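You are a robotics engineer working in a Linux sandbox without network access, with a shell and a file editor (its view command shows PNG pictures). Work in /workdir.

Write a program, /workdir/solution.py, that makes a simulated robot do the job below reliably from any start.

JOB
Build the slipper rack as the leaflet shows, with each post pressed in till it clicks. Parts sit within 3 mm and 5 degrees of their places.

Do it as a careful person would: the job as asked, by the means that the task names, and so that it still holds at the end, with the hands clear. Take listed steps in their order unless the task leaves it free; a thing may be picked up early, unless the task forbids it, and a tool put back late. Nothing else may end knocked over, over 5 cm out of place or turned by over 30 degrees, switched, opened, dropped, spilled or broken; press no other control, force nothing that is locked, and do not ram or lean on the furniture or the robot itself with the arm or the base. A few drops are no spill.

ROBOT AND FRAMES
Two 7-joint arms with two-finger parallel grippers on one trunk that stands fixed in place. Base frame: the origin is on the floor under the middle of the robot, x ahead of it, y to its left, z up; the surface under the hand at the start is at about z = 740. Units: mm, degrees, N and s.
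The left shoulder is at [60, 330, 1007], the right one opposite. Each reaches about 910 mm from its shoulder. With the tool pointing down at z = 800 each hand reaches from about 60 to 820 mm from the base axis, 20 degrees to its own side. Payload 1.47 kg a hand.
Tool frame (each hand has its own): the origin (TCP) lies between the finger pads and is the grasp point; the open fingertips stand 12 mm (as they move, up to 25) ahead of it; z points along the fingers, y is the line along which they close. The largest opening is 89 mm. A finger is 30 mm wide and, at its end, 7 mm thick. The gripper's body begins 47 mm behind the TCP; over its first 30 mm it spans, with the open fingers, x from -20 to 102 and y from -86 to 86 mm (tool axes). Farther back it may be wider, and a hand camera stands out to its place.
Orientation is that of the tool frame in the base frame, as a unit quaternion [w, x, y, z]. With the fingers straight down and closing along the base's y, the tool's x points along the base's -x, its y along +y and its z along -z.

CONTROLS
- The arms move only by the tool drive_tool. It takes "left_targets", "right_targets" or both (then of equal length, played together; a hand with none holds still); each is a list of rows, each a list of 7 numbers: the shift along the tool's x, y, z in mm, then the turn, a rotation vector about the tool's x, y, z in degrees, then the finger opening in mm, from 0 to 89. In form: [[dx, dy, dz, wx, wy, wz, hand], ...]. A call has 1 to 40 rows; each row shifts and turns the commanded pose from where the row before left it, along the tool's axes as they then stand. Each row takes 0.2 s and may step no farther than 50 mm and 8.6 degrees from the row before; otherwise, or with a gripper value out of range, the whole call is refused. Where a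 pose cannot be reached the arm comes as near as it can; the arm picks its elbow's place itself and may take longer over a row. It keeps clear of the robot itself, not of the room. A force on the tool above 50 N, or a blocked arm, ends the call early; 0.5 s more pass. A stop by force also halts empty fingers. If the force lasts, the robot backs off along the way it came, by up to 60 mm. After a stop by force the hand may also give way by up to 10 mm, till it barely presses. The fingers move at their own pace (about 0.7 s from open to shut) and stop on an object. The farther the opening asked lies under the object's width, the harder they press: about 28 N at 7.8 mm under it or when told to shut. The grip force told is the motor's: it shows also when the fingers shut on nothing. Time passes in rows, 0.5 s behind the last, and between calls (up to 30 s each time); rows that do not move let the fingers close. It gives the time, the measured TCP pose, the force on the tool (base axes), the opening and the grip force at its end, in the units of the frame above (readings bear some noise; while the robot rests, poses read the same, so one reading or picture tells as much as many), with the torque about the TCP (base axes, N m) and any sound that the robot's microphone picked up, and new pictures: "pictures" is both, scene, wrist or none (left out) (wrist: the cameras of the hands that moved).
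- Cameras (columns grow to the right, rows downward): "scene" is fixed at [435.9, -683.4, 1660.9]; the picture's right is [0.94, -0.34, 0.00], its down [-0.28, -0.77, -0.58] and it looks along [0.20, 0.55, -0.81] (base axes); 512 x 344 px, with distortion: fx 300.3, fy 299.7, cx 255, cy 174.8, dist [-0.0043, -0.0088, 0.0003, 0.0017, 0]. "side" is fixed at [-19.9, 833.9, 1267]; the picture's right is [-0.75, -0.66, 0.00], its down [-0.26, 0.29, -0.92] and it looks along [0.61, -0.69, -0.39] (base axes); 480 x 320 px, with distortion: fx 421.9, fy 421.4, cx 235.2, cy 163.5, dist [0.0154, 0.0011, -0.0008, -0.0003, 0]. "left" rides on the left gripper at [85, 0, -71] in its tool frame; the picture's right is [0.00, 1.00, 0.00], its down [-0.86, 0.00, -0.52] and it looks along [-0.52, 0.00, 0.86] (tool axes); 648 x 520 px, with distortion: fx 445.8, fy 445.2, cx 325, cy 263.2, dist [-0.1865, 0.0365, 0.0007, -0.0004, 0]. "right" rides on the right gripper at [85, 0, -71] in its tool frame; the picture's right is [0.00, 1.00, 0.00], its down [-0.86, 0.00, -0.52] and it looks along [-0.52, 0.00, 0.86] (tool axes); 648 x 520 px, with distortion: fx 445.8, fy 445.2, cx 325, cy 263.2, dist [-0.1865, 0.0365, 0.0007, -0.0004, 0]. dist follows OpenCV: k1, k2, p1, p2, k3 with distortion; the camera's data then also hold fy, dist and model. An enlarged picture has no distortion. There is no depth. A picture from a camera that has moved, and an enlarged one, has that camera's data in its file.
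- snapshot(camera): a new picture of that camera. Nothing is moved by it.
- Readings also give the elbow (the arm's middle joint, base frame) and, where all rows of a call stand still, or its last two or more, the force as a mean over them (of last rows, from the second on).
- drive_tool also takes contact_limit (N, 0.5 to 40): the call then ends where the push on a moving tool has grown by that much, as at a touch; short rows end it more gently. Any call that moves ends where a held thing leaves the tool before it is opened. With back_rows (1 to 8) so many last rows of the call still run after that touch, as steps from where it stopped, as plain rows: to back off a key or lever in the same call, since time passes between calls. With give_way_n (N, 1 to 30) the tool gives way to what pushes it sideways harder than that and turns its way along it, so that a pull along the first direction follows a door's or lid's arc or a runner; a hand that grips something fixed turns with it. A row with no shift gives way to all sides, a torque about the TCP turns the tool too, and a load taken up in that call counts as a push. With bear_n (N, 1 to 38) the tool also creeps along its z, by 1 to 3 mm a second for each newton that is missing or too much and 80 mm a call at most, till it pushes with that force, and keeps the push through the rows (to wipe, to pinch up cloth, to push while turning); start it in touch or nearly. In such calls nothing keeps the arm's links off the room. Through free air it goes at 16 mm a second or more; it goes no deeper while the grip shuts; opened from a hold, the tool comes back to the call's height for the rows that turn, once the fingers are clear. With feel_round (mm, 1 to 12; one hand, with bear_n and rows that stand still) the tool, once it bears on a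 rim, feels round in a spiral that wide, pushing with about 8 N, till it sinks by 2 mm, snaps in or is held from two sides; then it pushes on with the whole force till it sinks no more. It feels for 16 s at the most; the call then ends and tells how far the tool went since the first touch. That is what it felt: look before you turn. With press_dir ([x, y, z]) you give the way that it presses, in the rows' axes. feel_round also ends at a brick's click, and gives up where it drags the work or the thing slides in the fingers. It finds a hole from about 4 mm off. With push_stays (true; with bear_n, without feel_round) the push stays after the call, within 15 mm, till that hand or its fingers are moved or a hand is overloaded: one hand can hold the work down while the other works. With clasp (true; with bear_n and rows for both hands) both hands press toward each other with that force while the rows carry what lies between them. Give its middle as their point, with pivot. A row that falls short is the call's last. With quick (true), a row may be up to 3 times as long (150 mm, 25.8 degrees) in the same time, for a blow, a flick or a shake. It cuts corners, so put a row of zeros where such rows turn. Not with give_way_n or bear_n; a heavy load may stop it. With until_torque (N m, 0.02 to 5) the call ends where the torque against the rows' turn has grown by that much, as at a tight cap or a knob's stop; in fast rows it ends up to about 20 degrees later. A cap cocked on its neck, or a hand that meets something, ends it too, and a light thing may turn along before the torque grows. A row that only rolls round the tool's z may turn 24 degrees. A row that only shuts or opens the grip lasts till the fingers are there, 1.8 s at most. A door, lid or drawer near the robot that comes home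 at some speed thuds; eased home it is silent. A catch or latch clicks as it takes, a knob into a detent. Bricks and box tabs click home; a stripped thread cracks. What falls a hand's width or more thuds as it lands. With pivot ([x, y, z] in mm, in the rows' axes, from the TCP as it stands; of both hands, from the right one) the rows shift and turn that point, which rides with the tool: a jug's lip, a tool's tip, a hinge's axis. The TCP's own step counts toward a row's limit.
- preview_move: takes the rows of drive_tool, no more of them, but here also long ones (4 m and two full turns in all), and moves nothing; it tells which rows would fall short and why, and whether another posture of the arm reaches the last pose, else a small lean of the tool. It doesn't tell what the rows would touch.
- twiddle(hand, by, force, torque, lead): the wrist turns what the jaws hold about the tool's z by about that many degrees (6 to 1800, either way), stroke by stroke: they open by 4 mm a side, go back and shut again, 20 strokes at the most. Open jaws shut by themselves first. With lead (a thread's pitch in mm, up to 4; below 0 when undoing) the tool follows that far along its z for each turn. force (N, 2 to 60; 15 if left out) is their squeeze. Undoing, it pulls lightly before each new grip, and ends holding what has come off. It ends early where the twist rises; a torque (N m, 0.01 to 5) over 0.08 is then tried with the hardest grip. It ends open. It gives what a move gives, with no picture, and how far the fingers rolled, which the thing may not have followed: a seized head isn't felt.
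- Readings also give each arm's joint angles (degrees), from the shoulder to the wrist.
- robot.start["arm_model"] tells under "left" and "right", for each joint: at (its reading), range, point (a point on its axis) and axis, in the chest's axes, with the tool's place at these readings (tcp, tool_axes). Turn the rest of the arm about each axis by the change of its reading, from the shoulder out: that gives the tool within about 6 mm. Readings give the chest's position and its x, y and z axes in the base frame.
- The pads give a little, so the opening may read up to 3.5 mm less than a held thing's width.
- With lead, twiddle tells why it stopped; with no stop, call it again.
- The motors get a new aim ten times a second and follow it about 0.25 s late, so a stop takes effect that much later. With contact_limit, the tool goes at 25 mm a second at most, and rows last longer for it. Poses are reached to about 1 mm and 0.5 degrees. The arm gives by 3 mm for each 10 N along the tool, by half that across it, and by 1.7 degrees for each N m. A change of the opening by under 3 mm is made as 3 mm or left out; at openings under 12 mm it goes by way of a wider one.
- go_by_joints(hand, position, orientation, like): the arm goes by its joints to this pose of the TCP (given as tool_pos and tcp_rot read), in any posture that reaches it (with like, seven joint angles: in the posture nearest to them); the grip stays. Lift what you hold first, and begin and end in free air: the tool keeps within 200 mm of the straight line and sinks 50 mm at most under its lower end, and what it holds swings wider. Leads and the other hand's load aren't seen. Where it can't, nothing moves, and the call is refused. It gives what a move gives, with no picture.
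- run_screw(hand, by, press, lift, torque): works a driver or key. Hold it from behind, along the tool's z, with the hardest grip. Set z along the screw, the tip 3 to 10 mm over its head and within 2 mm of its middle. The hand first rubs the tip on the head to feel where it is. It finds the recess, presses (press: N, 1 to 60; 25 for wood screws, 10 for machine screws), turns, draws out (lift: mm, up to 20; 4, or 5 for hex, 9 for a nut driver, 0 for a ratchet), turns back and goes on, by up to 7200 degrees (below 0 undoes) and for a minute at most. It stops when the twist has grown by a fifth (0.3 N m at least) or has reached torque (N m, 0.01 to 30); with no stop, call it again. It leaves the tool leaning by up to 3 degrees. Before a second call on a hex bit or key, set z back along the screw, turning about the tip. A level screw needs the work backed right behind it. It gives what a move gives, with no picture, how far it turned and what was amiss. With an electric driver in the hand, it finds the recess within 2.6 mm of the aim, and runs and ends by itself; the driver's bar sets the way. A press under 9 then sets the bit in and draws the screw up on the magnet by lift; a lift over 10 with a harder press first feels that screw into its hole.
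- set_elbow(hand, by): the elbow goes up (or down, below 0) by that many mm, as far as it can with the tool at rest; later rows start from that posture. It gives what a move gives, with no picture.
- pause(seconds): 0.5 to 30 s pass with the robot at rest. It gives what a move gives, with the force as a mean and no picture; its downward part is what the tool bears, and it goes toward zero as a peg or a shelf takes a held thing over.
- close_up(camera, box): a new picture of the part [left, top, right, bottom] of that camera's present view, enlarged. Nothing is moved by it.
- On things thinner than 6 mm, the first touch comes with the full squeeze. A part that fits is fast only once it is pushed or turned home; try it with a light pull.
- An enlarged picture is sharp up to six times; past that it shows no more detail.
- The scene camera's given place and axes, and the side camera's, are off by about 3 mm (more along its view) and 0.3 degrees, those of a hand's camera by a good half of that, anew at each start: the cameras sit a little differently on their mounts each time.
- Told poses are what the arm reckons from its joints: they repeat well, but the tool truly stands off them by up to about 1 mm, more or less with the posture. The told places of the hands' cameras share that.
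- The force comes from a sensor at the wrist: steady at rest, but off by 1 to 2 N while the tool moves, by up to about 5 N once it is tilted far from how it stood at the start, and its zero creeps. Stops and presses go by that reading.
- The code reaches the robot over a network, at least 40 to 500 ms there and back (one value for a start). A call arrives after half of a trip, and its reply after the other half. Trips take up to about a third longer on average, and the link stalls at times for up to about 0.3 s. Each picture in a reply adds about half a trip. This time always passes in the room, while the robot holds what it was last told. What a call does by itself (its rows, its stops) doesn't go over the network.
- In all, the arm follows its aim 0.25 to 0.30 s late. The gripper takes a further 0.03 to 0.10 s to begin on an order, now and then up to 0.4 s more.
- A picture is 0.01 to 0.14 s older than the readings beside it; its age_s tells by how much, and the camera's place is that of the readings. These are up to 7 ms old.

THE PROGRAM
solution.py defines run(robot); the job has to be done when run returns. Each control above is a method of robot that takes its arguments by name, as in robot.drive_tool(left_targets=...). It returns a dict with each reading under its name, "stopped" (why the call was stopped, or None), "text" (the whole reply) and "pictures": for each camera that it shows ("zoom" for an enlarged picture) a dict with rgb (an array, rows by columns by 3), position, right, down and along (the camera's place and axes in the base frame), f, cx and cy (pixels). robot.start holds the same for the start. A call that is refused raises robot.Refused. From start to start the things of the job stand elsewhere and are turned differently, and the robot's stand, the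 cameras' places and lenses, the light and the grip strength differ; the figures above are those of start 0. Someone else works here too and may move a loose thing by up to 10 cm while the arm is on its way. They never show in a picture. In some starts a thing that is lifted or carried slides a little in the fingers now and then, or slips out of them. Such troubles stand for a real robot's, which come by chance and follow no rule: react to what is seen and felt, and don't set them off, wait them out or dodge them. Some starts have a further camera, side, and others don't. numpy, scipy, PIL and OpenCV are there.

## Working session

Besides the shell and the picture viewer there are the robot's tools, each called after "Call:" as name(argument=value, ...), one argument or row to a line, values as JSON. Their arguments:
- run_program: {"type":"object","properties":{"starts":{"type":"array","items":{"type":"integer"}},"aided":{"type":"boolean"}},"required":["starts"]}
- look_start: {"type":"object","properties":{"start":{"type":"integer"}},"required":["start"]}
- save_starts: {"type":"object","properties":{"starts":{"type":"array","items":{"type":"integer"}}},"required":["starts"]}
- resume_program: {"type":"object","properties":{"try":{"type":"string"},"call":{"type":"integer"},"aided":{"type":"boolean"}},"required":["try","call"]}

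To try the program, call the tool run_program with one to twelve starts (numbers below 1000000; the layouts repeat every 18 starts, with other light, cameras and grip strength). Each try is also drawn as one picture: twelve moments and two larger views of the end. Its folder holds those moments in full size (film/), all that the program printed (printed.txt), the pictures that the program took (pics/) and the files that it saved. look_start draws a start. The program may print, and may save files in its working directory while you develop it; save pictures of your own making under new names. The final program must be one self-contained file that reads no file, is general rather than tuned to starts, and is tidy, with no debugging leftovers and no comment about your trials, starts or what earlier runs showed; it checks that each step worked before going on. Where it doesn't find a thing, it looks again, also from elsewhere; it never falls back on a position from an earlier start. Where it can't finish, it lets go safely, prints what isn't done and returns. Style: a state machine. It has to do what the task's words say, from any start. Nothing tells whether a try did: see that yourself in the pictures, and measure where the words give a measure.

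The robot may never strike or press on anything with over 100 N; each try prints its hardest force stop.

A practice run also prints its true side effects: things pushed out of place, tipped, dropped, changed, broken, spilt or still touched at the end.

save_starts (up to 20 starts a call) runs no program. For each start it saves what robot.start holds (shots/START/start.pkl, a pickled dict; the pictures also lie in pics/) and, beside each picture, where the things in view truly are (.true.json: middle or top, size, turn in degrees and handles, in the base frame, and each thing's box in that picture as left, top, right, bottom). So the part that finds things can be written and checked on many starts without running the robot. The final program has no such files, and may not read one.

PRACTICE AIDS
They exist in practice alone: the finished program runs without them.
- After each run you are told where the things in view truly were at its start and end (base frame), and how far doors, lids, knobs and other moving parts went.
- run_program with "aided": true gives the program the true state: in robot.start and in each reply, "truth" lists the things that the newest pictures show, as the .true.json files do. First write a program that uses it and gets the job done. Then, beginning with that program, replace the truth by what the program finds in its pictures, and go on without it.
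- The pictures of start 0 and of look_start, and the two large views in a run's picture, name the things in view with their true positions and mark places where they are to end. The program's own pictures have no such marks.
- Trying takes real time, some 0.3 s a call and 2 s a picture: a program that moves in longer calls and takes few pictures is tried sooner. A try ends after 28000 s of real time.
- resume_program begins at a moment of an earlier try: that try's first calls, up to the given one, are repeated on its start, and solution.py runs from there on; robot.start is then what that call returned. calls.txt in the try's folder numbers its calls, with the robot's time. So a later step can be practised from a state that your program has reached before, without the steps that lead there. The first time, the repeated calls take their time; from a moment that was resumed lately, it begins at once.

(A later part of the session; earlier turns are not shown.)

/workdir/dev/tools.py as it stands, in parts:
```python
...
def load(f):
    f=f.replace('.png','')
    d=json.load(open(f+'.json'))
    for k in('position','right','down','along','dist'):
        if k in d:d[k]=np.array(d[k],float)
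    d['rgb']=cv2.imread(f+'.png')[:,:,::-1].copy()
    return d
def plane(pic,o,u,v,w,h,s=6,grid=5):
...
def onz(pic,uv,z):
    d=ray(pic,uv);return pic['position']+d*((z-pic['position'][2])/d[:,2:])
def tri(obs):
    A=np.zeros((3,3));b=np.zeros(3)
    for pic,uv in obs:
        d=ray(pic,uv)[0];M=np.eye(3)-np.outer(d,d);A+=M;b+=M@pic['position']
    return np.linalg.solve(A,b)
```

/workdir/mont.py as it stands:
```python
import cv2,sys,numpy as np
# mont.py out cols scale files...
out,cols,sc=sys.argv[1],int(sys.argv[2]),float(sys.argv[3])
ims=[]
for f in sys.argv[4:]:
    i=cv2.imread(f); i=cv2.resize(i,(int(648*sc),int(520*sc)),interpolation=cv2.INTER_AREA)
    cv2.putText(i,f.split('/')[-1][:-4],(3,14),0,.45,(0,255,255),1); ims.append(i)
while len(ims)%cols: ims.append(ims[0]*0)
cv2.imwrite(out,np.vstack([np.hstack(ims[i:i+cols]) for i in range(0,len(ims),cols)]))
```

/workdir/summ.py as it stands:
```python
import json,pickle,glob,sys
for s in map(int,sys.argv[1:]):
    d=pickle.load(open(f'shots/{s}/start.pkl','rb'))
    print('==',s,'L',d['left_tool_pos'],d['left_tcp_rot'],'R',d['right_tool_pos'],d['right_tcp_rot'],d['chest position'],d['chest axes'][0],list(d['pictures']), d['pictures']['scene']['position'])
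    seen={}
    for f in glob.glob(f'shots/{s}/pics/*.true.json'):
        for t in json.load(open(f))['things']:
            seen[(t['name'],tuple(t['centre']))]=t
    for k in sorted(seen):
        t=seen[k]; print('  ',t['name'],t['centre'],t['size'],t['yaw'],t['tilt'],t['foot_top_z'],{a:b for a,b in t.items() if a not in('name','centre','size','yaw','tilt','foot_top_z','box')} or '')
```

Call:
run_program(
  starts=[1],
)

```text
start 1: the program ran to its end; ended at 35 s after 22 calls; force stops 0; side effects: none; picture: runs/006_start1/film.png
truly, at the start (base frame, mm): rack base middle [600.0, 58.0, 753.0], turned -96.0 degrees; teal side piece middle [405.0, 366.0, 761.0], turned -7.0 degrees; teal side piece middle [438.0, 96.0, 761.0], turned 164.0 degrees; shelf rod middle [575.0, -196.0, 762.0], turned 90.0 degrees; shelf rod middle [575.0, -234.0, 762.0], turned 90.0 degrees; shelf rod middle [575.0, -276.0, 762.0], turned 90.0 degrees; pink side piece middle [548.0, 333.0, 754.0], turned 40.0 degrees; pink side piece middle [774.0, 475.0, 754.0], turned -98.0 degrees; shelf rod middle [575.0, -316.0, 762.0], turned 90.0 degrees; shelf rod middle [575.0, -354.0, 762.0], turned 90.0 degrees; shelf rod middle [575.0, -394.0, 762.0], turned 90.0 degrees; rack post middle [670.0, 420.0, 799.0], turned -90.0 degrees; rack post middle [670.0, 370.0, 799.0], turned -90.0 degrees; rack post middle [670.0, 320.0, 799.0], turned -90.0 degrees; rack post middle [670.0, 270.0, 799.0], turned -90.0 degrees; rack post middle [720.0, 420.0, 799.0], turned -90.0 degrees
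truly, at the end (base frame, mm): rack base middle [600.0, 58.0, 753.0], turned -96.0 degrees; teal side piece middle [405.0, 366.0, 761.0], turned -7.0 degrees; teal side piece middle [438.0, 96.0, 761.0], turned 164.0 degrees; shelf rod middle [575.0, -196.0, 762.0], turned 90.0 degrees; shelf rod middle [575.0, -234.0, 762.0], turned 90.0 degrees; shelf rod middle [575.0, -276.0, 762.0], turned 90.0 degrees; pink side piece middle [548.0, 333.0, 754.0], turned 40.0 degrees; pink side piece middle [774.0, 475.0, 754.0], turned -98.0 degrees; shelf rod middle [575.0, -316.0, 762.0], turned 90.0 degrees; shelf rod middle [575.0, -354.0, 762.0], turned 90.0 degrees; shelf rod middle [575.0, -394.0, 762.0], turned 90.0 degrees; rack post middle [670.0, 420.0, 799.0], turned -90.0 degrees; rack post middle [670.0, 370.0, 799.0], turned -90.0 degrees; rack post middle [670.0, 320.0, 799.0], turned -90.0 degrees; rack post middle [670.0, 270.0, 799.0], turned -90.0 degrees; rack post middle [720.0, 420.0, 799.0], turned -90.0 degrees
 t 2.1 [469.8, -200.1, 1199.7] F [0.1, -0.1, 0.3] T [-0.01, 0.02, -0.01] w 88.7 0.1  
 t 4.9 [519.8, 329.5, 1199.6] F [-0.1, 0.2, -0.2] T [-0.03, -0.01, 0.01] w 88.7 0.2  
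 t 12.5 [510.4, -133.1, 1132.2] F [-0.5, 0.5, 0.1] T [-0.05, -0.08, -0.07] w 88.7 0.0  ['right hand out of reach, approached as far as the arm can: row 12 (row 12: joint 2, 7 at its end (1 is at the shoulder); short by 8.0 mm and 7.0 degrees)']
[-18.1, 115.7, 165.8, 109.2, -90.5, 121.0, -175.4]
0 t 15.1 [520.8, 200.5, 1000.1] F [0.1, 0.0, -0.1] T [-0.01, 0.0, -0.01] w 88.7 0.0  
[125.0, -63.5, -71.0, 105.9, -59.3, 99.1, -122.0]
0 t 18.6 [519.9, 199.7, 1000.2] F [0.2, 0.2, 0.0] T [-0.02, 0.02, -0.01] w 0.0 22.3  
[125.1, -63.5, -71.1, 105.6, -58.8, 99.2, -122.0]
90 t 23.8 [520.0, 199.5, 999.9] F [0.2, 0.0, 0.2] T [0.0, 0.02, 0.0] w 0.0 23.3  
[119.6, -47.9, -78.0, 107.3, -46.7, 87.1, -40.0]
90 t 27.2 [520.0, 199.5, 999.9] F [0.1, 0.1, -0.1] T [0.0, 0.01, -0.01] w 20.1 0.0  
[119.6, -47.7, -78.0, 107.3, -46.6, 87.0, -39.6]
90 t 30.8 [519.7, 200.4, 1000.1] F [0.3, 0.0, 0.1] T [0.0, 0.04, -0.01] w 36.0 0.1  
[118.9, -48.0, -77.6, 107.8, -46.6, 86.6, -39.6]
90 t 34.2 [520.3, 200.3, 999.9] F [0.1, 0.1, 0.0] T [-0.01, 0.01, -0.01] w 88.4 0.0  
[119.5, -47.7, -78.1, 107.3, -46.5, 87.0, -39.8]
```

```bash
cd /workdir; ls runs/006_start1 runs/006_start1/pics | head -60 | tr '\n' ' '
```

```text
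runs/006_start1: calls.txt film film.png grip.pkl pics printed.txt solution.py  runs/006_start1/pics: 000_left.json 000_left.png 000_right.json 000_right.png 000_scene.json 000_scene.png 000_side.json 000_side.png 001_right.json 001_right.png 002_left.json 002_left.png 005_right.json 005_right.png 008_left.json 008_left.png 009_right.json 009_right.png 011_left.json 011_left.png 013_right.json 013_right.png 015_left.json 015_left.png 017_right.json 017_right.png 019_left.json 019_left.png 020_right.json 020_right.png 023_left.json 023_left.png 024_right.json 024_right.png 026_left.json 026_left.png 028_right.json 028_right.png 
```

```bash
cd /workdir; python3 - <<'E'
import sys;sys.path.insert(0,'dev')
from tools import *
import pickle
log=pickle.load(open('runs/006_start1/grip.pkl','rb'))
ims=[]
for i in(1,3,4,5):
    p,R,w,pic,_=log[i]
    u=R[:,0] if i<2 else R[:,1]
    im=plane(pic,p-R[:,2]*100,u,R[:,2],260,280,1.6,grid=0)
    for z in range(-220,41,20):
        Y=int((z+100+140)*1.6);cv2.line(im,(0,Y),(415,Y),(0,255,255) if z else (0,0,255),1) if z%40==0 else None;cv2.putText(im,str(z),(0,Y),0,.35,(0,255,0),1)
    for x in range(-120,121,40):
        X=int((x+130)*1.6);cv2.line(im,(X,0),(X,500),(0,255,255) if x else (0,0,255),1);cv2.putText(im,str(x),(X,10),0,.35,(0,255,0),1)
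    ims.append(im)
a=np.hstack(ims)
b=np.hstack([cv2.imread('runs/006_start1/pics/'+n+'.png') for n in('001_right','002_left')])
b=np.pad(b,((0,0),(0,a.shape[1]-b.shape[1]),(0,0)))
cv2.imwrite('v/a.png',np.vstack([a,b]))
E
```

```text
(no output)
```

View /workdir/v/a.png

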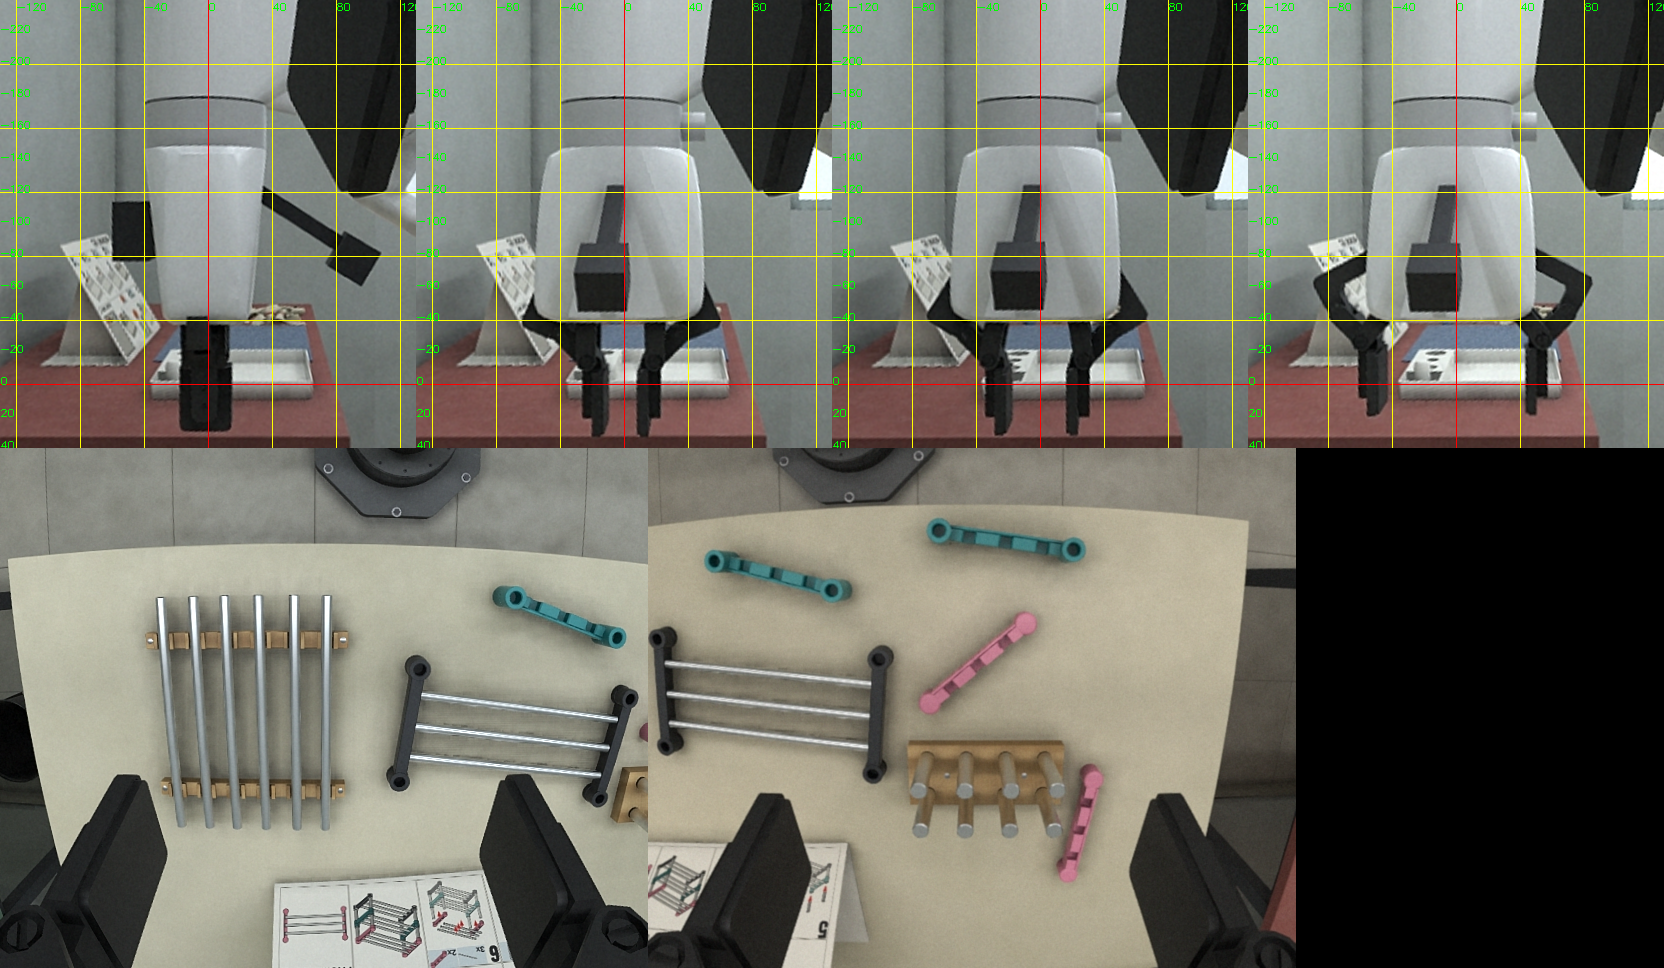

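```bash
cd /workdir
python3 - <<'E'
import sys;sys.path.insert(0,'dev')
from tools import *
r=load('runs/006_start1/pics/001_right');l=load('runs/006_start1/pics/002_left')
print('table',onz(r,[(9,559-448),(330,544-448),(647,562-448)],740).round(0).tolist(),onz(l,[(1248-648,521-448),(950-648,505-448),(1183-648,967-448)],740).round(0).tolist())
print('leaflet foot',onz(r,[(275,883-448),(479,870-448)],740).round(0).tolist(),onz(l,[(846-648,843-448),(868-648,943-448)],740).round(0).tolist())
print('cradle',onz(r,[(146,632-448),(348,632-448),(146,648-448),(162,796-448),(345,796-448)],755).round(0).tolist())
print('holder',onz(l,[(908-648,745-448),(1063-648,745-448),(911-648,804-448)],762).round(0).tolist())
a=load('runs/003_start1/pics/001_right');b=load('runs/003_start1/pics/003_right')
f=lambda u,v:(647-u,519-v)
print('leaflet top',tri([(a,f(172,95)),(b,f(1464-1296,74))]),'bottom',tri([(a,f(178,385)),(b,f(1471-1296,447))]))
E
cat > dev/lib1.py <<'E'
import numpy as np, cv2, pickle
from scipy.spatial.transform import Rotation
def rot(v): return Rotation.from_rotvec(v,degrees=True).as_matrix()
def rotvec(R): return Rotation.from_matrix(R).as_rotvec(degrees=True)
def wrap(a): return (a+180)%360-180
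def planar(a): return np.array([np.cos(np.radians(a)),np.sin(np.radians(a)),0.])
def bearing(v): return np.degrees(np.arctan2(v[1],v[0]))
UP=np.array([0,0,1.]);FLIP=np.diag([1.,-1,-1])
def tool_frame(heading,lean=0,toward=None):
    toward=heading if toward is None else toward
    return rot(lean*planar(toward-90))@rot(heading*UP)@FLIP
def split(R):
    ax=np.cross(-UP,R[:,2]);n=np.linalg.norm(ax)
    lean=ax/max(n,1e-9)*np.degrees(np.arctan2(n,-R[2,2]))
    return bearing((rot(-lean)@R)[:,0]),lean
class Arm:
    def __init__(s,robot,side):
        s.robot=robot;s.side=side;s.sign=1 if side=='left' else -1;s.shoulder=np.array([60,330*s.sign,1007.]);s.upd(robot.start);s.grip=89
    def upd(s,r):
        s.r=r;q=r[s.side+'_tcp_rot']
        s.p=np.array(r[s.side+'_tool_pos']);s.R=Rotation.from_quat([*q[1:],q[0]]).as_matrix();s.q=np.array(r[s.side+'_joint angles'])
        return r
    def rows(s,way,step=40):
        p0=s.p;h0,l0=split(s.R);rad=bearing(p0-s.shoulder)
        h0=rad+s.sign*s.q[6]+wrap(h0-rad-s.sign*s.q[6]);out=[];pc,Rc=s.p,s.R
        for p1,R1 in way:
            p1=np.array(p1,float);h1,l1=split(R1);rad=bearing(p1-s.shoulder);h1=rad+wrap(h1-rad)
            n=max(1,int(np.ceil(max(np.linalg.norm(p1-p0)/step,np.hypot(h1-h0,np.linalg.norm(l1-l0))/8))))
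            for i in range(1,n+1):
                t=i/n;p=p0+t*(p1-p0);R=rot(l0+t*(l1-l0))@rot((h0+t*(h1-h0))*UP)@FLIP
                out.append([*(Rc.T@(p-pc)).tolist(),*rotvec(Rc.T@R).tolist(),s.grip]);pc,Rc=p,R
            p0,h0,l0=p1,h1,l1
        return out
    def path(s,way,grip=None,step=40,**k):
        if grip is not None:s.grip=grip
        rows=s.rows(way,step)
        while rows:
            kk=dict(k)
            if len(rows)>40:kk.pop('pictures',None)
            r=s.raw(rows[:40],**kk);rows=rows[40:]
            if r['stopped']:break
        return r
    def go(s,p,R=None,**k): return s.path([(p,s.R if R is None else R)],**k)
    def raw(s,rows,**k): return s.upd(s.robot.drive_tool(**{s.side+'_targets':rows},**k))
    def jaws(s,w,**k):
        s.grip=w;return s.raw([[0]*6+[w]],**k)
LOG=open('log.txt','w')
def log(*a): print(*a,file=LOG,flush=True)
def show(a,tag=''):
    r=a.r;s=a.side
    extra=[l for l in r['text'].split('\n') if not l.startswith(('left_','right_','chest','t:','left joints','right joints'))]
    log(tag,'t',r.get('t'),a.p.round(1).tolist(),'F',r[s+'_contact_force'],'T',r[s+'_torque'],'w',r[s+'_gripper_width'],r[s+'_grasp_force'],'q',a.q.round().astype(int).tolist(),'el',int(r[s+'_elbow'][2]),r['stopped'] or '',extra or '')
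E
cat dev/lib1.py > solution.py; cat >> solution.py <<'E'
def run(robot):
    R=Arm(robot,'right');L=Arm(robot,'left')
    T=robot.start['truth']
    def inhand(a,name,tag):
        ts=[t for t in a.r.get('truth',[]) if t['name']==name]
        if not ts: log(tag,'none');return
        t=min(ts,key=lambda t:np.linalg.norm(t['centre']-a.p))
        log('  HAND',tag,name,(a.R.T@(t['centre']-a.p)).round(1).tolist(),'yaw',round(wrap(t['yaw']-split(a.R)[0])),'tilt',t['tilt'],'w',a.r[a.side+'_gripper_width'],a.r['stopped'] or '')
    R.go([400,-400,1100],tool_frame(0));show(R,'parkR')
    L.go([450,400,1100],tool_frame(0));show(L,'parkL')
    def cycle(a,name,c,Rm,w,mid):
        p=np.array(c,float)
        a.go([p[0],p[1],950],Rm,grip=w,pictures='both');show(a,'over');inhand(a,name,'before')
        ts=[t for t in a.r.get('truth',[]) if t['name']==name]
        t=min(ts,key=lambda t:np.linalg.norm(t['centre']-p))
        if np.linalg.norm((t['centre']-p)[:2])>3: log('MOVED',t);return
        a.go(p+[0,0,30]);a.go(p,step=6,contact_limit=8);show(a,'down')
        if a.r['stopped']: a.go([p[0],p[1],950]);return
        a.jaws(0,pictures='wrist');inhand(a,name,'grip')
        a.go(p+[0,0,30],step=10);a.go([p[0],p[1],980],pictures='wrist');inhand(a,name,'lift');show(a,'lift')
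        a.go(mid,tool_frame(30),pictures='wrist');inhand(a,name,'mid');show(a,'mid')
        a.go([p[0],p[1],980],Rm);a.go(p+[0,0,30],pictures='wrist');inhand(a,name,'back')
        a.go(p,step=4,contact_limit=6);show(a,'put');a.jaws(w);a.go([p[0],p[1],980])
    posts=sorted([t for t in T if t['name']=='rack post'],key=lambda t:t['centre'][:2])
    for t in posts[:2]: cycle(L,'rack post',t['centre'][:2]+[841],tool_frame(0),34,[520,100,1000])
    teal=sorted([t for t in T if t['name']=='teal side piece'],key=lambda t:t['centre'][0])
    for t in teal[:1]: cycle(L,'teal side piece',t['centre'][:2]+[770],tool_frame(wrap(2*(t['yaw']+90))/2),34,[520,100,1000])
    L.go([400,450,1100],tool_frame(0))
    rods=sorted([t for t in T if t['name']=='shelf rod'],key=lambda t:-t['centre'][1])
    for t in rods[:2]: cycle(R,'shelf rod',t['centre'][:2]+[775],tool_frame(0),30,[500,50,1000])
E
```

```text
table [[358.0, -617.0, 740.0], [360.0, -194.0, 740.0], [358.0, 229.0, 740.0]] [[363.0, 678.0, 740.0], [364.0, 301.0, 740.0], [1091.0, 705.0, 740.0]]
leaflet foot [[836.0, -273.0, 740.0], [817.0, 36.0, 740.0]] [[817.0, 145.0, 740.0], [1013.0, 158.0, 740.0]]
cradle [[461.0, -420.0, 755.0], [464.0, -172.0, 755.0], [481.0, -422.0, 755.0], [684.0, -422.0, 755.0], [681.0, -172.0, 755.0]]
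holder [[655.0, 247.0, 762.0], [655.0, 443.0, 762.0], [739.0, 247.0, 762.0]]
leaflet top [ 937.27601318  148.50640075 1005.73427226] bottom [809.61195167 147.0075173  743.89023217]
```

Call:
run_program(
  starts=[0,2,3,4,5,6],
  aided=true,
)

```text
start 0: the program ran to its end; ended at 137 s after 63 calls; force stops 0; side effects: none; picture: runs/007_start0/film.png
truly, at the start (base frame, mm): rack base middle [619.0, -156.0, 753.0], turned 173.0 degrees; teal side piece middle [472.0, 203.0, 761.0], turned 179.0 degrees; teal side piece middle [574.0, 218.0, 761.0], turned 0.0 degrees; shelf rod middle [625.0, -296.0, 762.0], turned 90.0 degrees; shelf rod middle [625.0, -334.0, 762.0], turned 90.0 degrees; shelf rod middle [625.0, -376.0, 762.0], turned 90.0 degrees; pink side piece middle [599.0, 417.0, 754.0], turned -111.0 degrees; pink side piece middle [639.0, 144.0, 754.0], turned -167.0 degrees; shelf rod middle [625.0, -416.0, 762.0], turned 90.0 degrees; shelf rod middle [625.0, -454.0, 762.0], turned 90.0 degrees; shelf rod middle [625.0, -494.0, 762.0], turned 90.0 degrees; rack post middle [720.0, 320.0, 799.0], turned -90.0 degrees; rack post middle [720.0, 270.0, 799.0], turned -90.0 degrees; rack post middle [720.0, 220.0, 799.0], turned -90.0 degrees; rack post middle [720.0, 170.0, 799.0], turned -90.0 degrees; rack post middle [770.0, 320.0, 799.0], turned -90.0 degrees
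truly, at the end (base frame, mm): rack base middle [619.0, -156.0, 753.0], turned 173.0 degrees; teal side piece middle [471.0, 204.0, 761.0], turned 179.0 degrees; teal side piece middle [574.0, 218.0, 761.0], turned 0.0 degrees; shelf rod middle [624.0, -296.0, 762.0], turned 90.0 degrees; shelf rod middle [625.0, -334.0, 762.0], turned 90.0 degrees; shelf rod middle [625.0, -376.0, 762.0], turned 90.0 degrees; pink side piece middle [599.0, 417.0, 754.0], turned -111.0 degrees; pink side piece middle [639.0, 144.0, 754.0], turned -167.0 degrees; shelf rod middle [625.0, -416.0, 762.0], turned 90.0 degrees; shelf rod middle [625.0, -454.0, 762.0], turned 90.0 degrees; shelf rod middle [625.0, -494.0, 762.0], turned 90.0 degrees; rack post middle [720.0, 320.0, 799.0], turned -90.0 degrees; rack post middle [720.0, 270.0, 799.0], turned -90.0 degrees; rack post middle [720.0, 220.0, 799.0], turned -90.0 degrees; rack post middle [719.0, 170.0, 799.0], turned -90.0 degrees; rack post middle [770.0, 320.0, 799.0], turned -90.0 degrees

start 2: the program ran to its end; ended at 127 s after 63 calls; force stops 0; side effects: none; picture: runs/007_start2/film.png
truly, at the start (base frame, mm): rack base middle [635.0, 129.0, 753.0], turned -107.0 degrees; teal side piece middle [606.0, 621.0, 761.0], turned 67.0 degrees; teal side piece middle [507.0, 434.0, 761.0], turned -12.0 degrees; shelf rod middle [575.0, -96.0, 762.0], turned 90.0 degrees; shelf rod middle [575.0, -134.0, 762.0], turned 90.0 degrees; shelf rod middle [575.0, -176.0, 762.0], turned 90.0 degrees; pink side piece middle [418.0, 476.0, 754.0], turned 15.0 degrees; pink side piece middle [613.0, 425.0, 754.0], turned 167.0 degrees; shelf rod middle [575.0, -216.0, 762.0], turned 90.0 degrees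; shelf rod middle [575.0, -254.0, 762.0], turned 90.0 degrees; shelf rod middle [575.0, -294.0, 762.0], turned 90.0 degrees; rack post middle [670.0, 520.0, 799.0], turned -90.0 degrees; rack post middle [670.0, 470.0, 799.0], turned -90.0 degrees; rack post middle [670.0, 420.0, 799.0], turned -90.0 degrees; rack post middle [670.0, 370.0, 799.0], turned -90.0 degrees; rack post middle [720.0, 520.0, 799.0], turned -90.0 degrees
truly, at the end (base frame, mm): rack base middle [635.0, 129.0, 753.0], turned -107.0 degrees; teal side piece middle [606.0, 621.0, 761.0], turned 67.0 degrees; teal side piece middle [506.0, 433.0, 761.0], turned -12.0 degrees; shelf rod middle [575.0, -96.0, 762.0], turned 90.0 degrees; shelf rod middle [576.0, -134.0, 762.0], turned 90.0 degrees; shelf rod middle [575.0, -176.0, 762.0], turned 90.0 degrees; pink side piece middle [418.0, 476.0, 754.0], turned 15.0 degrees; pink side piece middle [613.0, 425.0, 754.0], turned 167.0 degrees; shelf rod middle [575.0, -216.0, 762.0], turned 90.0 degrees; shelf rod middle [575.0, -254.0, 762.0], turned 90.0 degrees; shelf rod middle [575.0, -294.0, 762.0], turned 90.0 degrees; rack post middle [670.0, 520.0, 799.0], turned -90.0 degrees; rack post middle [670.0, 470.0, 799.0], turned -90.0 degrees; rack post middle [670.0, 421.0, 799.0], turned -90.0 degrees; rack post middle [670.0, 370.0, 799.0], turned -90.0 degrees; rack post middle [720.0, 520.0, 799.0], turned -90.0 degrees

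start 3: the program ran to its end; ended at 133 s after 63 calls; force stops 0; side effects: none; picture: runs/007_start3/film.png
truly, at the start (base frame, mm): rack base middle [603.0, 104.0, 753.0], turned -163.0 degrees; teal side piece middle [618.0, 294.0, 761.0], turned 85.0 degrees; teal side piece middle [527.0, 491.0, 761.0], turned -170.0 degrees; shelf rod middle [625.0, -96.0, 762.0], turned 90.0 degrees; shelf rod middle [625.0, -134.0, 762.0], turned 90.0 degrees; shelf rod middle [625.0, -176.0, 762.0], turned 90.0 degrees; pink side piece middle [592.0, 465.0, 754.0], turned 4.0 degrees; pink side piece middle [655.0, 522.0, 754.0], turned 173.0 degrees; shelf rod middle [625.0, -216.0, 762.0], turned 90.0 degrees; shelf rod middle [625.0, -254.0, 762.0], turned 90.0 degrees; shelf rod middle [625.0, -294.0, 762.0], turned 90.0 degrees; rack post middle [720.0, 520.0, 799.0], turned -90.0 degrees; rack post middle [720.0, 470.0, 799.0], turned -90.0 degrees; rack post middle [720.0, 420.0, 799.0], turned -90.0 degrees; rack post middle [720.0, 370.0, 799.0], turned -90.0 degrees; rack post middle [770.0, 520.0, 799.0], turned -90.0 degrees
truly, at the end (base frame, mm): rack base middle [603.0, 104.0, 753.0], turned -163.0 degrees; teal side piece middle [618.0, 294.0, 761.0], turned 85.0 degrees; teal side piece middle [526.0, 491.0, 761.0], turned -170.0 degrees; shelf rod middle [624.0, -96.0, 762.0], turned 90.0 degrees; shelf rod middle [625.0, -134.0, 762.0], turned 90.0 degrees; shelf rod middle [625.0, -176.0, 762.0], turned 90.0 degrees; pink side piece middle [592.0, 465.0, 754.0], turned 4.0 degrees; pink side piece middle [655.0, 522.0, 754.0], turned 173.0 degrees; shelf rod middle [625.0, -216.0, 762.0], turned 90.0 degrees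; shelf rod middle [625.0, -254.0, 762.0], turned 90.0 degrees; shelf rod middle [625.0, -294.0, 762.0], turned 90.0 degrees; rack post middle [720.0, 520.0, 799.0], turned -90.0 degrees; rack post middle [720.0, 470.0, 799.0], turned -90.0 degrees; rack post middle [720.0, 420.0, 799.0], turned -90.0 degrees; rack post middle [719.0, 370.0, 799.0], turned -90.0 degrees; rack post middle [770.0, 520.0, 799.0], turned -90.0 degrees

start 4: the program ran to its end; ended at 125 s after 63 calls; force stops 0; side effects: none; picture: runs/007_start4/film.png
truly, at the start (base frame, mm): rack base middle [574.0, 60.0, 753.0], turned -28.0 degrees; teal side piece middle [426.0, 357.0, 761.0], turned -4.0 degrees; teal side piece middle [523.0, 342.0, 761.0], turned -18.0 degrees; shelf rod middle [575.0, -196.0, 762.0], turned 90.0 degrees; shelf rod middle [575.0, -234.0, 762.0], turned 90.0 degrees; shelf rod middle [575.0, -276.0, 762.0], turned 90.0 degrees; pink side piece middle [727.0, 542.0, 754.0], turned -108.0 degrees; pink side piece middle [609.0, 362.0, 754.0], turned -9.0 degrees; shelf rod middle [575.0, -316.0, 762.0], turned 90.0 degrees; shelf rod middle [575.0, -354.0, 762.0], turned 90.0 degrees; shelf rod middle [575.0, -394.0, 762.0], turned 90.0 degrees; rack post middle [670.0, 420.0, 799.0], turned -90.0 degrees; rack post middle [670.0, 370.0, 799.0], turned -90.0 degrees; rack post middle [670.0, 320.0, 799.0], turned -90.0 degrees; rack post middle [670.0, 270.0, 799.0], turned -90.0 degrees; rack post middle [720.0, 420.0, 799.0], turned -90.0 degrees
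truly, at the end (base frame, mm): rack base middle [574.0, 60.0, 753.0], turned -28.0 degrees; teal side piece middle [427.0, 356.0, 761.0], turned -4.0 degrees; teal side piece middle [523.0, 342.0, 761.0], turned -18.0 degrees; shelf rod middle [575.0, -196.0, 762.0], turned 90.0 degrees; shelf rod middle [575.0, -234.0, 762.0], turned 90.0 degrees; shelf rod middle [575.0, -276.0, 762.0], turned 90.0 degrees; pink side piece middle [727.0, 542.0, 754.0], turned -108.0 degrees; pink side piece middle [609.0, 362.0, 754.0], turned -9.0 degrees; shelf rod middle [575.0, -316.0, 762.0], turned 90.0 degrees; shelf rod middle [575.0, -354.0, 762.0], turned 90.0 degrees; shelf rod middle [575.0, -394.0, 762.0], turned 90.0 degrees; rack post middle [670.0, 420.0, 799.0], turned -90.0 degrees; rack post middle [670.0, 370.0, 799.0], turned -90.0 degrees; rack post middle [670.0, 321.0, 799.0], turned -90.0 degrees; rack post middle [671.0, 270.0, 799.0], turned -90.0 degrees; rack post middle [720.0, 420.0, 799.0], turned -90.0 degrees

start 5: the program ran to its end; ended at 156 s after 63 calls; force stops 0; side effects: none; picture: runs/007_start5/film.png
truly, at the start (base frame, mm): rack base middle [656.0, 1.0, 753.0], turned -95.0 degrees; teal side piece middle [465.0, 366.0, 761.0], turned 5.0 degrees; teal side piece middle [529.0, 484.0, 761.0], turned 1.0 degrees; shelf rod middle [625.0, -196.0, 762.0], turned 90.0 degrees; shelf rod middle [625.0, -234.0, 762.0], turned 90.0 degrees; shelf rod middle [625.0, -276.0, 762.0], turned 90.0 degrees; pink side piece middle [740.0, 500.0, 754.0], turned 102.0 degrees; pink side piece middle [637.0, 203.0, 754.0], turned -89.0 degrees; shelf rod middle [625.0, -316.0, 762.0], turned 90.0 degrees;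 shelf rod middle [625.0, -354.0, 762.0], turned 90.0 degrees; shelf rod middle [625.0, -394.0, 762.0], turned 90.0 degrees; rack post middle [720.0, 420.0, 799.0], turned -90.0 degrees; rack post middle [720.0, 370.0, 799.0], turned -90.0 degrees; rack post middle [720.0, 320.0, 799.0], turned -90.0 degrees; rack post middle [720.0, 270.0, 799.0], turned -90.0 degrees; rack post middle [770.0, 420.0, 799.0], turned -90.0 degrees
truly, at the end (base frame, mm): rack base middle [656.0, 1.0, 753.0], turned -95.0 degrees; teal side piece middle [465.0, 367.0, 761.0], turned 5.0 degrees; teal side piece middle [529.0, 484.0, 761.0], turned 1.0 degrees; shelf rod middle [625.0, -196.0, 762.0], turned 90.0 degrees; shelf rod middle [625.0, -234.0, 762.0], turned 90.0 degrees; shelf rod middle [625.0, -276.0, 762.0], turned 90.0 degrees; pink side piece middle [740.0, 500.0, 754.0], turned 102.0 degrees; pink side piece middle [637.0, 203.0, 754.0], turned -89.0 degrees; shelf rod middle [625.0, -316.0, 762.0], turned 90.0 degrees; shelf rod middle [625.0, -354.0, 762.0], turned 90.0 degrees; shelf rod middle [625.0, -394.0, 762.0], turned 90.0 degrees; rack post middle [720.0, 420.0, 799.0], turned -90.0 degrees; rack post middle [720.0, 370.0, 799.0], turned -90.0 degrees; rack post middle [720.0, 320.0, 799.0], turned -90.0 degrees; rack post middle [719.0, 270.0, 799.0], turned -90.0 degrees; rack post middle [770.0, 420.0, 799.0], turned -90.0 degrees

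start 6: the program ran to its end; ended at 116 s after 63 calls; force stops 0; side effects: none; picture: runs/007_start6/film.png
truly, at the start (base frame, mm): rack base middle [580.0, -3.0, 753.0], turned -90.0 degrees; teal side piece middle [405.0, 317.0, 761.0], turned 179.0 degrees; teal side piece middle [458.0, 382.0, 761.0], turned 6.0 degrees; shelf rod middle [575.0, -246.0, 762.0], turned 90.0 degrees; shelf rod middle [575.0, -284.0, 762.0], turned 90.0 degrees; shelf rod middle [575.0, -326.0, 762.0], turned 90.0 degrees; pink side piece middle [576.0, 357.0, 754.0], turned 154.0 degrees; pink side piece middle [432.0, 70.0, 754.0], turned -172.0 degrees; shelf rod middle [575.0, -366.0, 762.0], turned 90.0 degrees; shelf rod middle [575.0, -404.0, 762.0], turned 90.0 degrees; shelf rod middle [575.0, -444.0, 762.0], turned 90.0 degrees; rack post middle [670.0, 370.0, 799.0], turned -90.0 degrees; rack post middle [670.0, 320.0, 799.0], turned -90.0 degrees; rack post middle [670.0, 270.0, 799.0], turned -90.0 degrees; rack post middle [670.0, 220.0, 799.0], turned -90.0 degrees; rack post middle [720.0, 370.0, 799.0], turned -90.0 degrees
truly, at the end (base frame, mm): rack base middle [580.0, -3.0, 753.0], turned -90.0 degrees; teal side piece middle [406.0, 318.0, 761.0], turned 179.0 degrees; teal side piece middle [458.0, 382.0, 761.0], turned 6.0 degrees; shelf rod middle [575.0, -246.0, 762.0], turned 90.0 degrees; shelf rod middle [574.0, -284.0, 762.0], turned 90.0 degrees; shelf rod middle [575.0, -326.0, 762.0], turned 90.0 degrees; pink side piece middle [576.0, 357.0, 754.0], turned 154.0 degrees; pink side piece middle [432.0, 70.0, 754.0], turned -172.0 degrees; shelf rod middle [575.0, -366.0, 762.0], turned 90.0 degrees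; shelf rod middle [575.0, -404.0, 762.0], turned 90.0 degrees; shelf rod middle [575.0, -444.0, 762.0], turned 90.0 degrees; rack post middle [670.0, 370.0, 799.0], turned -90.0 degrees; rack post middle [670.0, 320.0, 799.0], turned -90.0 degrees; rack post middle [670.0, 270.0, 799.0], turned -90.0 degrees; rack post middle [670.0, 220.0, 799.0], turned -90.0 degrees; rack post middle [720.0, 370.0, 799.0], turned -90.0 degrees
```

```bash
cd /workdir; for d in runs/007* runs/008* runs/009* runs/01*; do echo $d; grep -E "HAND|MOVED" $d/log.txt | awk '{ if($2=="before")printf "\n%s: ",$3; else {s=$0; sub(/.*\[/,"[",s); gsub(/ /,"",s); printf "%s | ",s}}'; echo; done; grep -v HAND runs/007*/log.txt | sed 's/F \[.*w /w /' | head -30
```

```text
runs/007_start0

rack: [-0.5,0.6,41.8]yaw-90tilt0w18.7 | [-0.2,0.8,41.4]yaw-90tilt0w18.7 | [-0.7,0.4,41.2]yaw-90tilt1w18.7 | [-0.4,0.7,41.9]yaw-90tilt1w18.7 | 
rack: [-0.1,-0.1,42.0]yaw-90tilt1w18.7 | [-0.0,-0.2,41.4]yaw-90tilt1w18.7 | [-0.9,-0.3,41.9]yaw-90tilt0w18.7 | [-0.7,-0.0,41.9]yaw-90tilt1w18.7 | 
teal: [-0.1,-0.7,9.0]yaw90tilt0w16.9 | [0.6,-0.6,8.5]yaw90tilt0w16.9 | [0.1,-0.5,9.0]yaw90tilt0w16.9 | [0.7,-0.7,9.5]yaw90tilt0w16.9 | 
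shelf: [-0.7,-0.6,12.4]yaw90tilt90w12.2 | [-0.1,-0.5,11.6]yaw90tilt90w12.2 | [-0.4,-0.9,11.9]yaw90tilt90w12.2 | [-0.6,-0.4,12.6]yaw90tilt90w12.2 | 
shelf: [0.2,0.0,12.6]yaw90tilt90w12.2 | [0.7,0.1,12.3]yaw90tilt90w12.2 | [0.8,-0.3,12.1]yaw90tilt90w12.2 | [0.1,0.0,12.3]yaw90tilt90w12.2 | 
runs/007_start2

rack: [-0.2,-0.0,41.4]yaw-90tilt1w18.8 | [-0.1,-0.1,41.0]yaw-90tilt1w18.8 | [-0.1,-0.2,41.1]yaw-90tilt1w18.8 | [-0.1,0.3,40.9]yaw-90tilt0w18.8 | 
rack: [-0.1,-0.4,41.4]yaw-90tilt1w18.8 | [0.3,0.6,41.7]yaw-90tilt1w18.8 | [-0.2,0.1,41.9]yaw-90tilt0w18.8 | [0.1,-0.0,41.5]yaw-90tilt1w18.8 | 
teal: [-1.7,0.5,8.3]yaw-90tilt1w16.8 | [-1.3,1.1,8.2]yaw-90tilt1w16.8 | [-1.2,0.2,8.0]yaw-90tilt1w16.8 | [-1.3,1.2,8.3]yaw-90tilt1w16.8 | 
shelf: [-0.2,-0.8,12.3]yaw90tilt90w12.4 | [-0.9,-0.7,12.0]yaw90tilt90w12.4 | [-0.5,-0.5,11.6]yaw90tilt90w12.4 | [0.2,-0.2,11.3]yaw90tilt90w12.4 | 
shelf: [0.3,-0.1,13.8]yaw90tilt90w12.8 | [0.2,-0.7,13.0]yaw90tilt90w12.8 | [0.8,-0.6,13.5]yaw90tilt90w12.4 | [0.3,-0.8,13.9]yaw90tilt90w12.4 | 
runs/007_start3

rack: [0.1,-0.2,41.5]yaw-90tilt0w18.7 | [-0.0,-0.3,40.9]yaw-90tilt0w18.7 | [-0.8,-0.2,41.4]yaw-90tilt1w18.7 | [-0.3,-0.0,41.7]yaw-90tilt0w18.7 | 
rack: [0.1,0.6,40.9]yaw-90tilt0w18.7 | [-0.0,-0.2,41.1]yaw-90tilt0w18.7 | [-0.1,-0.5,41.2]yaw-90tilt0w18.7 | [-0.0,0.7,41.2]yaw-90tilt0w18.7 | 
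teal: [0.1,0.3,9.2]yaw-90tilt0w16.7 | [-0.9,0.7,9.4]yaw-90tilt0w16.7 | [-1.6,-0.2,9.3]yaw-90tilt0w16.7 | [-0.3,0.7,9.3]yaw-90tilt0w16.7 | 
shelf: [-0.3,0.1,13.5]yaw90tilt90w12.8 | [0.1,0.6,13.0]yaw90tilt90w12.8 | [-0.2,-0.4,12.4]yaw90tilt90w12.3 | [-0.9,-0.3,12.7]yaw90tilt90w12.3 | 
shelf: [0.5,0.1,12.2]yaw90tilt90w12.3 | [0.3,0.3,12.0]yaw90tilt90w12.3 | [-0.1,0.1,11.5]yaw90tilt90w12.3 | [0.3,-0.4,12.0]yaw90tilt90w12.3 | 
runs/007_start4

rack: [-0.2,-0.8,41.9]yaw-90tilt1w18.8 | [0.3,-1.0,41.6]yaw-90tilt1w18.8 | [0.5,-0.1,41.6]yaw-90tilt0w18.8 | [-0.3,-1.1,41.8]yaw-90tilt1w18.8 | 
rack: [-0.1,-0.5,42.7]yaw-90tilt1w18.8 | [-0.5,-1.0,42.5]yaw-90tilt1w18.8 | [0.6,0.3,42.6]yaw-90tilt0w18.8 | [-0.4,-0.9,42.9]yaw-90tilt1w18.8 | 
teal: [-0.9,-0.0,10.3]yaw-90tilt0w16.8 | [-1.1,-0.1,10.2]yaw-90tilt0w16.8 | [-0.3,-0.5,10.2]yaw-90tilt1w16.8 | [-0.6,0.3,10.2]yaw-90tilt1w16.8 | 
shelf: [0.3,0.3,12.5]yaw90tilt90w12.5 | [-0.4,-0.9,12.1]yaw90tilt90w12.5 | [-0.2,-0.8,11.8]yaw90tilt90w12.5 | [0.6,-0.2,12.0]yaw90tilt90w12.5 | 
shelf: [-0.1,-0.1,13.4]yaw90tilt90w12.5 | [-0.4,-0.3,12.6]yaw90tilt90w12.5 | [-0.6,-0.8,13.1]yaw90tilt90w12.5 | [-0.1,-0.2,13.3]yaw90tilt90w12.5 | 
runs/007_start5

rack: [-0.2,-0.5,41.1]yaw-90tilt0w18.9 | [-0.3,0.3,41.2]yaw-90tilt0w18.9 | [-1.1,-0.2,41.1]yaw-90tilt1w18.9 | [-1.2,-0.1,41.2]yaw-90tilt0w18.9 | 
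rack: [-0.1,-0.2,42.0]yaw-90tilt1w18.9 | [-0.2,-0.0,42.1]yaw-90tilt0w18.9 | [-0.0,0.6,42.0]yaw-90tilt0w18.9 | [-0.3,0.2,42.2]yaw-90tilt1w18.9 | 
teal: [0.1,-0.2,8.8]yaw90tilt0w17.3 | [0.1,-0.4,8.7]yaw90tilt0w16.6 | [0.1,-0.5,8.7]yaw90tilt0w16.6 | [0.2,-0.9,10.7]yaw90tilt0w16.6 | 
shelf: [0.3,-0.2,12.9]yaw90tilt90w12.8 | [-0.1,0.5,11.7]yaw90tilt90w12.5 | [0.4,-0.2,12.6]yaw90tilt90w12.5 | [0.6,0.2,14.4]yaw90tilt90w12.5 | 
shelf: [0.1,0.3,12.7]yaw90tilt90w12.5 | [-0.4,-0.1,12.1]yaw90tilt90w12.5 | [0.4,0.1,12.5]yaw90tilt90w12.5 | [0.1,-0.4,12.0]yaw90tilt90w12.5 | 
runs/007_start6

rack: [0.5,0.5,39.4]yaw-90tilt1w18.9 | [0.7,0.3,38.9]yaw-90tilt0w18.9 | [-0.1,-0.1,39.6]yaw-90tilt0w18.9 | [0.4,-0.1,39.3]yaw-90tilt1w18.9 | 
rack: [0.2,0.7,40.9]yaw-90tilt0w18.9 | [-0.5,0.8,40.7]yaw-90tilt0w18.9 | [-0.8,0.6,40.5]yaw-90tilt0w18.9 | [-0.2,0.5,40.8]yaw-90tilt0w18.9 | 
teal: [0.2,-0.4,8.6]yaw90tilt0w16.6 | [0.1,-0.5,8.3]yaw90tilt0w16.6 | [0.3,-0.5,8.1]yaw90tilt0w16.6 | [1.0,0.4,13.1]yaw90tilt0w16.6 | 
shelf: [0.6,1.1,12.0]yaw90tilt90w12.9 | [0.8,0.6,11.7]yaw90tilt90w12.6 | [0.8,0.2,11.8]yaw90tilt90w12.6 | [0.1,0.7,11.8]yaw90tilt90w12.6 | 
shelf: [-0.4,0.1,12.1]yaw90tilt90w12.6 | [0.1,0.3,11.8]yaw90tilt90w12.6 | [0.4,0.3,11.9]yaw90tilt90w12.6 | [-0.9,0.4,11.3]yaw90tilt90w12.6 | 
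runs/008*

runs/009*

runs/01*

runs/007_start0/log.txt:parkR t 5.3 [399.6, -400.1, 1099.4] w 88.9 0.2 q [24, -29, -27, 119, -12, 87, 1] el 1286  
runs/007_start0/log.txt:parkL t 10.8 [449.8, 399.4, 1099.7] w 88.9 0.1 q [7, -16, -14, 111, -4, 85, -6] el 1302  
runs/007_start0/log.txt:over t 13.6 [719.5, 168.6, 950.5] w 33.8 0.0 q [16, 48, -4, 49, 4, 83, 12] el 1162  
runs/007_start0/log.txt:down t 17.2 [720.7, 169.4, 840.9] w 33.8 0.0 q [16, 50, -4, 63, 4, 66, 12] el 1154  
runs/007_start0/log.txt:lift t 21.8 [719.2, 170.0, 980.4] w 18.7 27.6 q [15, 50, -4, 41, 3, 89, 12] el 1154  
runs/007_start0/log.txt:mid t 24.1 [520.5, 100.6, 999.2] w 18.7 28.1 q [34, 8, -8, 102, 1, 70, 56] el 1289  
runs/007_start0/log.txt:put t 30.9 [719.2, 170.3, 841.2] w 18.7 27.8 q [17, 50, -5, 65, 4, 65, 12] el 1158  
runs/007_start0/log.txt:over t 36.6 [719.1, 219.5, 950.5] w 33.5 0.1 q [13, 44, -6, 56, 4, 80, 8] el 1180  
runs/007_start0/log.txt:down t 40.8 [720.3, 219.8, 841.2] w 33.5 0.1 q [13, 48, -5, 68, 4, 64, 8] el 1166  
runs/007_start0/log.txt:lift t 45.9 [721.1, 220.7, 978.4] w 18.7 27.7 q [12, 46, -5, 48, 4, 86, 8] el 1172  
runs/007_start0/log.txt:mid t 48.8 [519.9, 100.5, 1001.9] w 18.7 28.1 q [30, 7, -4, 103, 1, 70, 56] el 1291  
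runs/007_start0/log.txt:put t 55.7 [720.1, 220.3, 841.6] w 18.7 27.7 q [14, 48, -7, 68, 6, 65, 7] el 1165  
runs/007_start0/log.txt:over t 63.2 [472.7, 203.8, 949.5] w 33.5 0.0 q [30, -7, -12, 127, -2, 59, 107] el 1304  
runs/007_start0/log.txt:down t 67.2 [471.8, 203.0, 770.0] w 33.5 0.0 q [32, 14, -14, 137, 7, 29, 101] el 1278  
runs/007_start0/log.txt:lift t 71.8 [472.6, 203.4, 979.5] w 16.9 27.9 q [32, -8, -14, 123, -2, 64, 108] el 1304  
runs/007_start0/log.txt:mid t 74.4 [520.2, 100.5, 1001.0] w 16.9 28.4 q [35, 7, -9, 102, 1, 70, 56] el 1291  
runs/007_start0/log.txt:put t 81.2 [472.4, 202.7, 770.3] w 16.9 27.5 q [33, 14, -15, 137, 7, 29, 101] el 1278  
runs/007_start0/log.txt:over t 89.8 [625.2, -296.2, 949.6] w 29.9 0.0 q [26, 21, -26, 95, 10, 67, -3] el 1262  
runs/007_start0/log.txt:down t 93.6 [625.5, -295.6, 774.1] w 29.9 0.1 q [23, 36, -22, 104, 18, 44, -8] el 1217  
runs/007_start0/log.txt:lift t 98.6 [625.1, -296.5, 980.6] w 12.2 27.9 q [27, 20, -29, 91, 10, 71, -3] el 1265  
runs/007_start0/log.txt:mid t 101.6 [499.8, 50.4, 998.9] w 12.2 28.4 q [49, 21, -10, 84, 4, 75, 9] el 1261  
runs/007_start0/log.txt:put t 110.3 [623.9, -296.1, 775.1] w 12.2 27.9 q [24, 35, -22, 105, 19, 43, -9] el 1219  
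runs/007_start0/log.txt:over t 114.8 [625.0, -334.1, 949.6] w 30.2 0.0 q [24, 22, -30, 95, 11, 67, -8] el 1263  
runs/007_start0/log.txt:down t 118.5 [625.0, -333.9, 774.7] w 30.2 0.1 q [20, 35, -23, 104, 19, 44, -12] el 1218  
runs/007_start0/log.txt:lift t 123.4 [624.4, -334.8, 980.3] w 12.2 27.6 q [24, 20, -29, 91, 10, 71, -7] el 1265  
runs/007_start0/log.txt:mid t 126.5 [498.4, 49.3, 1001.1] w 12.2 27.8 q [51, 21, -12, 85, 5, 75, 8] el 1262  
runs/007_start0/log.txt:put t 133.9 [625.0, -334.2, 775.3] w 12.2 27.8 q [22, 36, -25, 105, 20, 44, -14] el 1218  
runs/007_start2/log.txt:parkR t 5.2 [399.3, -400.7, 1101.0] w 88.8 0.0 q [-7, -25, -4, 119, -2, 86, -10] el 1295  
runs/007_start2/log.txt:parkL t 10.5 [450.3, 400.3, 1099.8] w 88.8 0.0 q [-46, -18, 29, 111, 9, 85, -19] el 1299  
runs/007_start2/log.txt:over t 13.3 [670.4, 371.1, 951.3] w 34.0 0.0 q [-30, 33, 36, 80, -20, 73, 8] el 1228  grep: runs/008*/log.txt: No such file or directory
grep: runs/009*/log.txt: No such file or directory
grep: runs/01*/log.txt: No such file or directory
```

```bash
cd /workdir
ls runs/007_start5/pics/*_{left,right}.png | grep -v 000 | sort | awk '{printf "%s ", $0}' | sed 's#runs/007_start5/pics/##g'; f=($(ls runs/007_start5/pics/*_{left,right}.png | grep -v 000_ | sort)); g=($(ls runs/007_start6/pics/*_{left,right}.png | grep -v 000_ | sort)); python3 mont.py v/a.png 3 .8 ${f[0]} ${f[3]} ${f[10]} ${f[13]} ${g[13]} ${f[15]} ${f[18]} ${g[0]} ${g[3]}
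```

```text
005_left.png 008_left.png 011_left.png 012_left.png 015_left.png 020_left.png 023_left.png 026_left.png 027_left.png 030_left.png 036_left.png 039_left.png 042_left.png 043_left.png 046_left.png 053_right.png 056_right.png 059_right.png 060_right.png 063_right.png 068_right.png 071_right.png 074_right.png 075_right.png 078_right.png 
```

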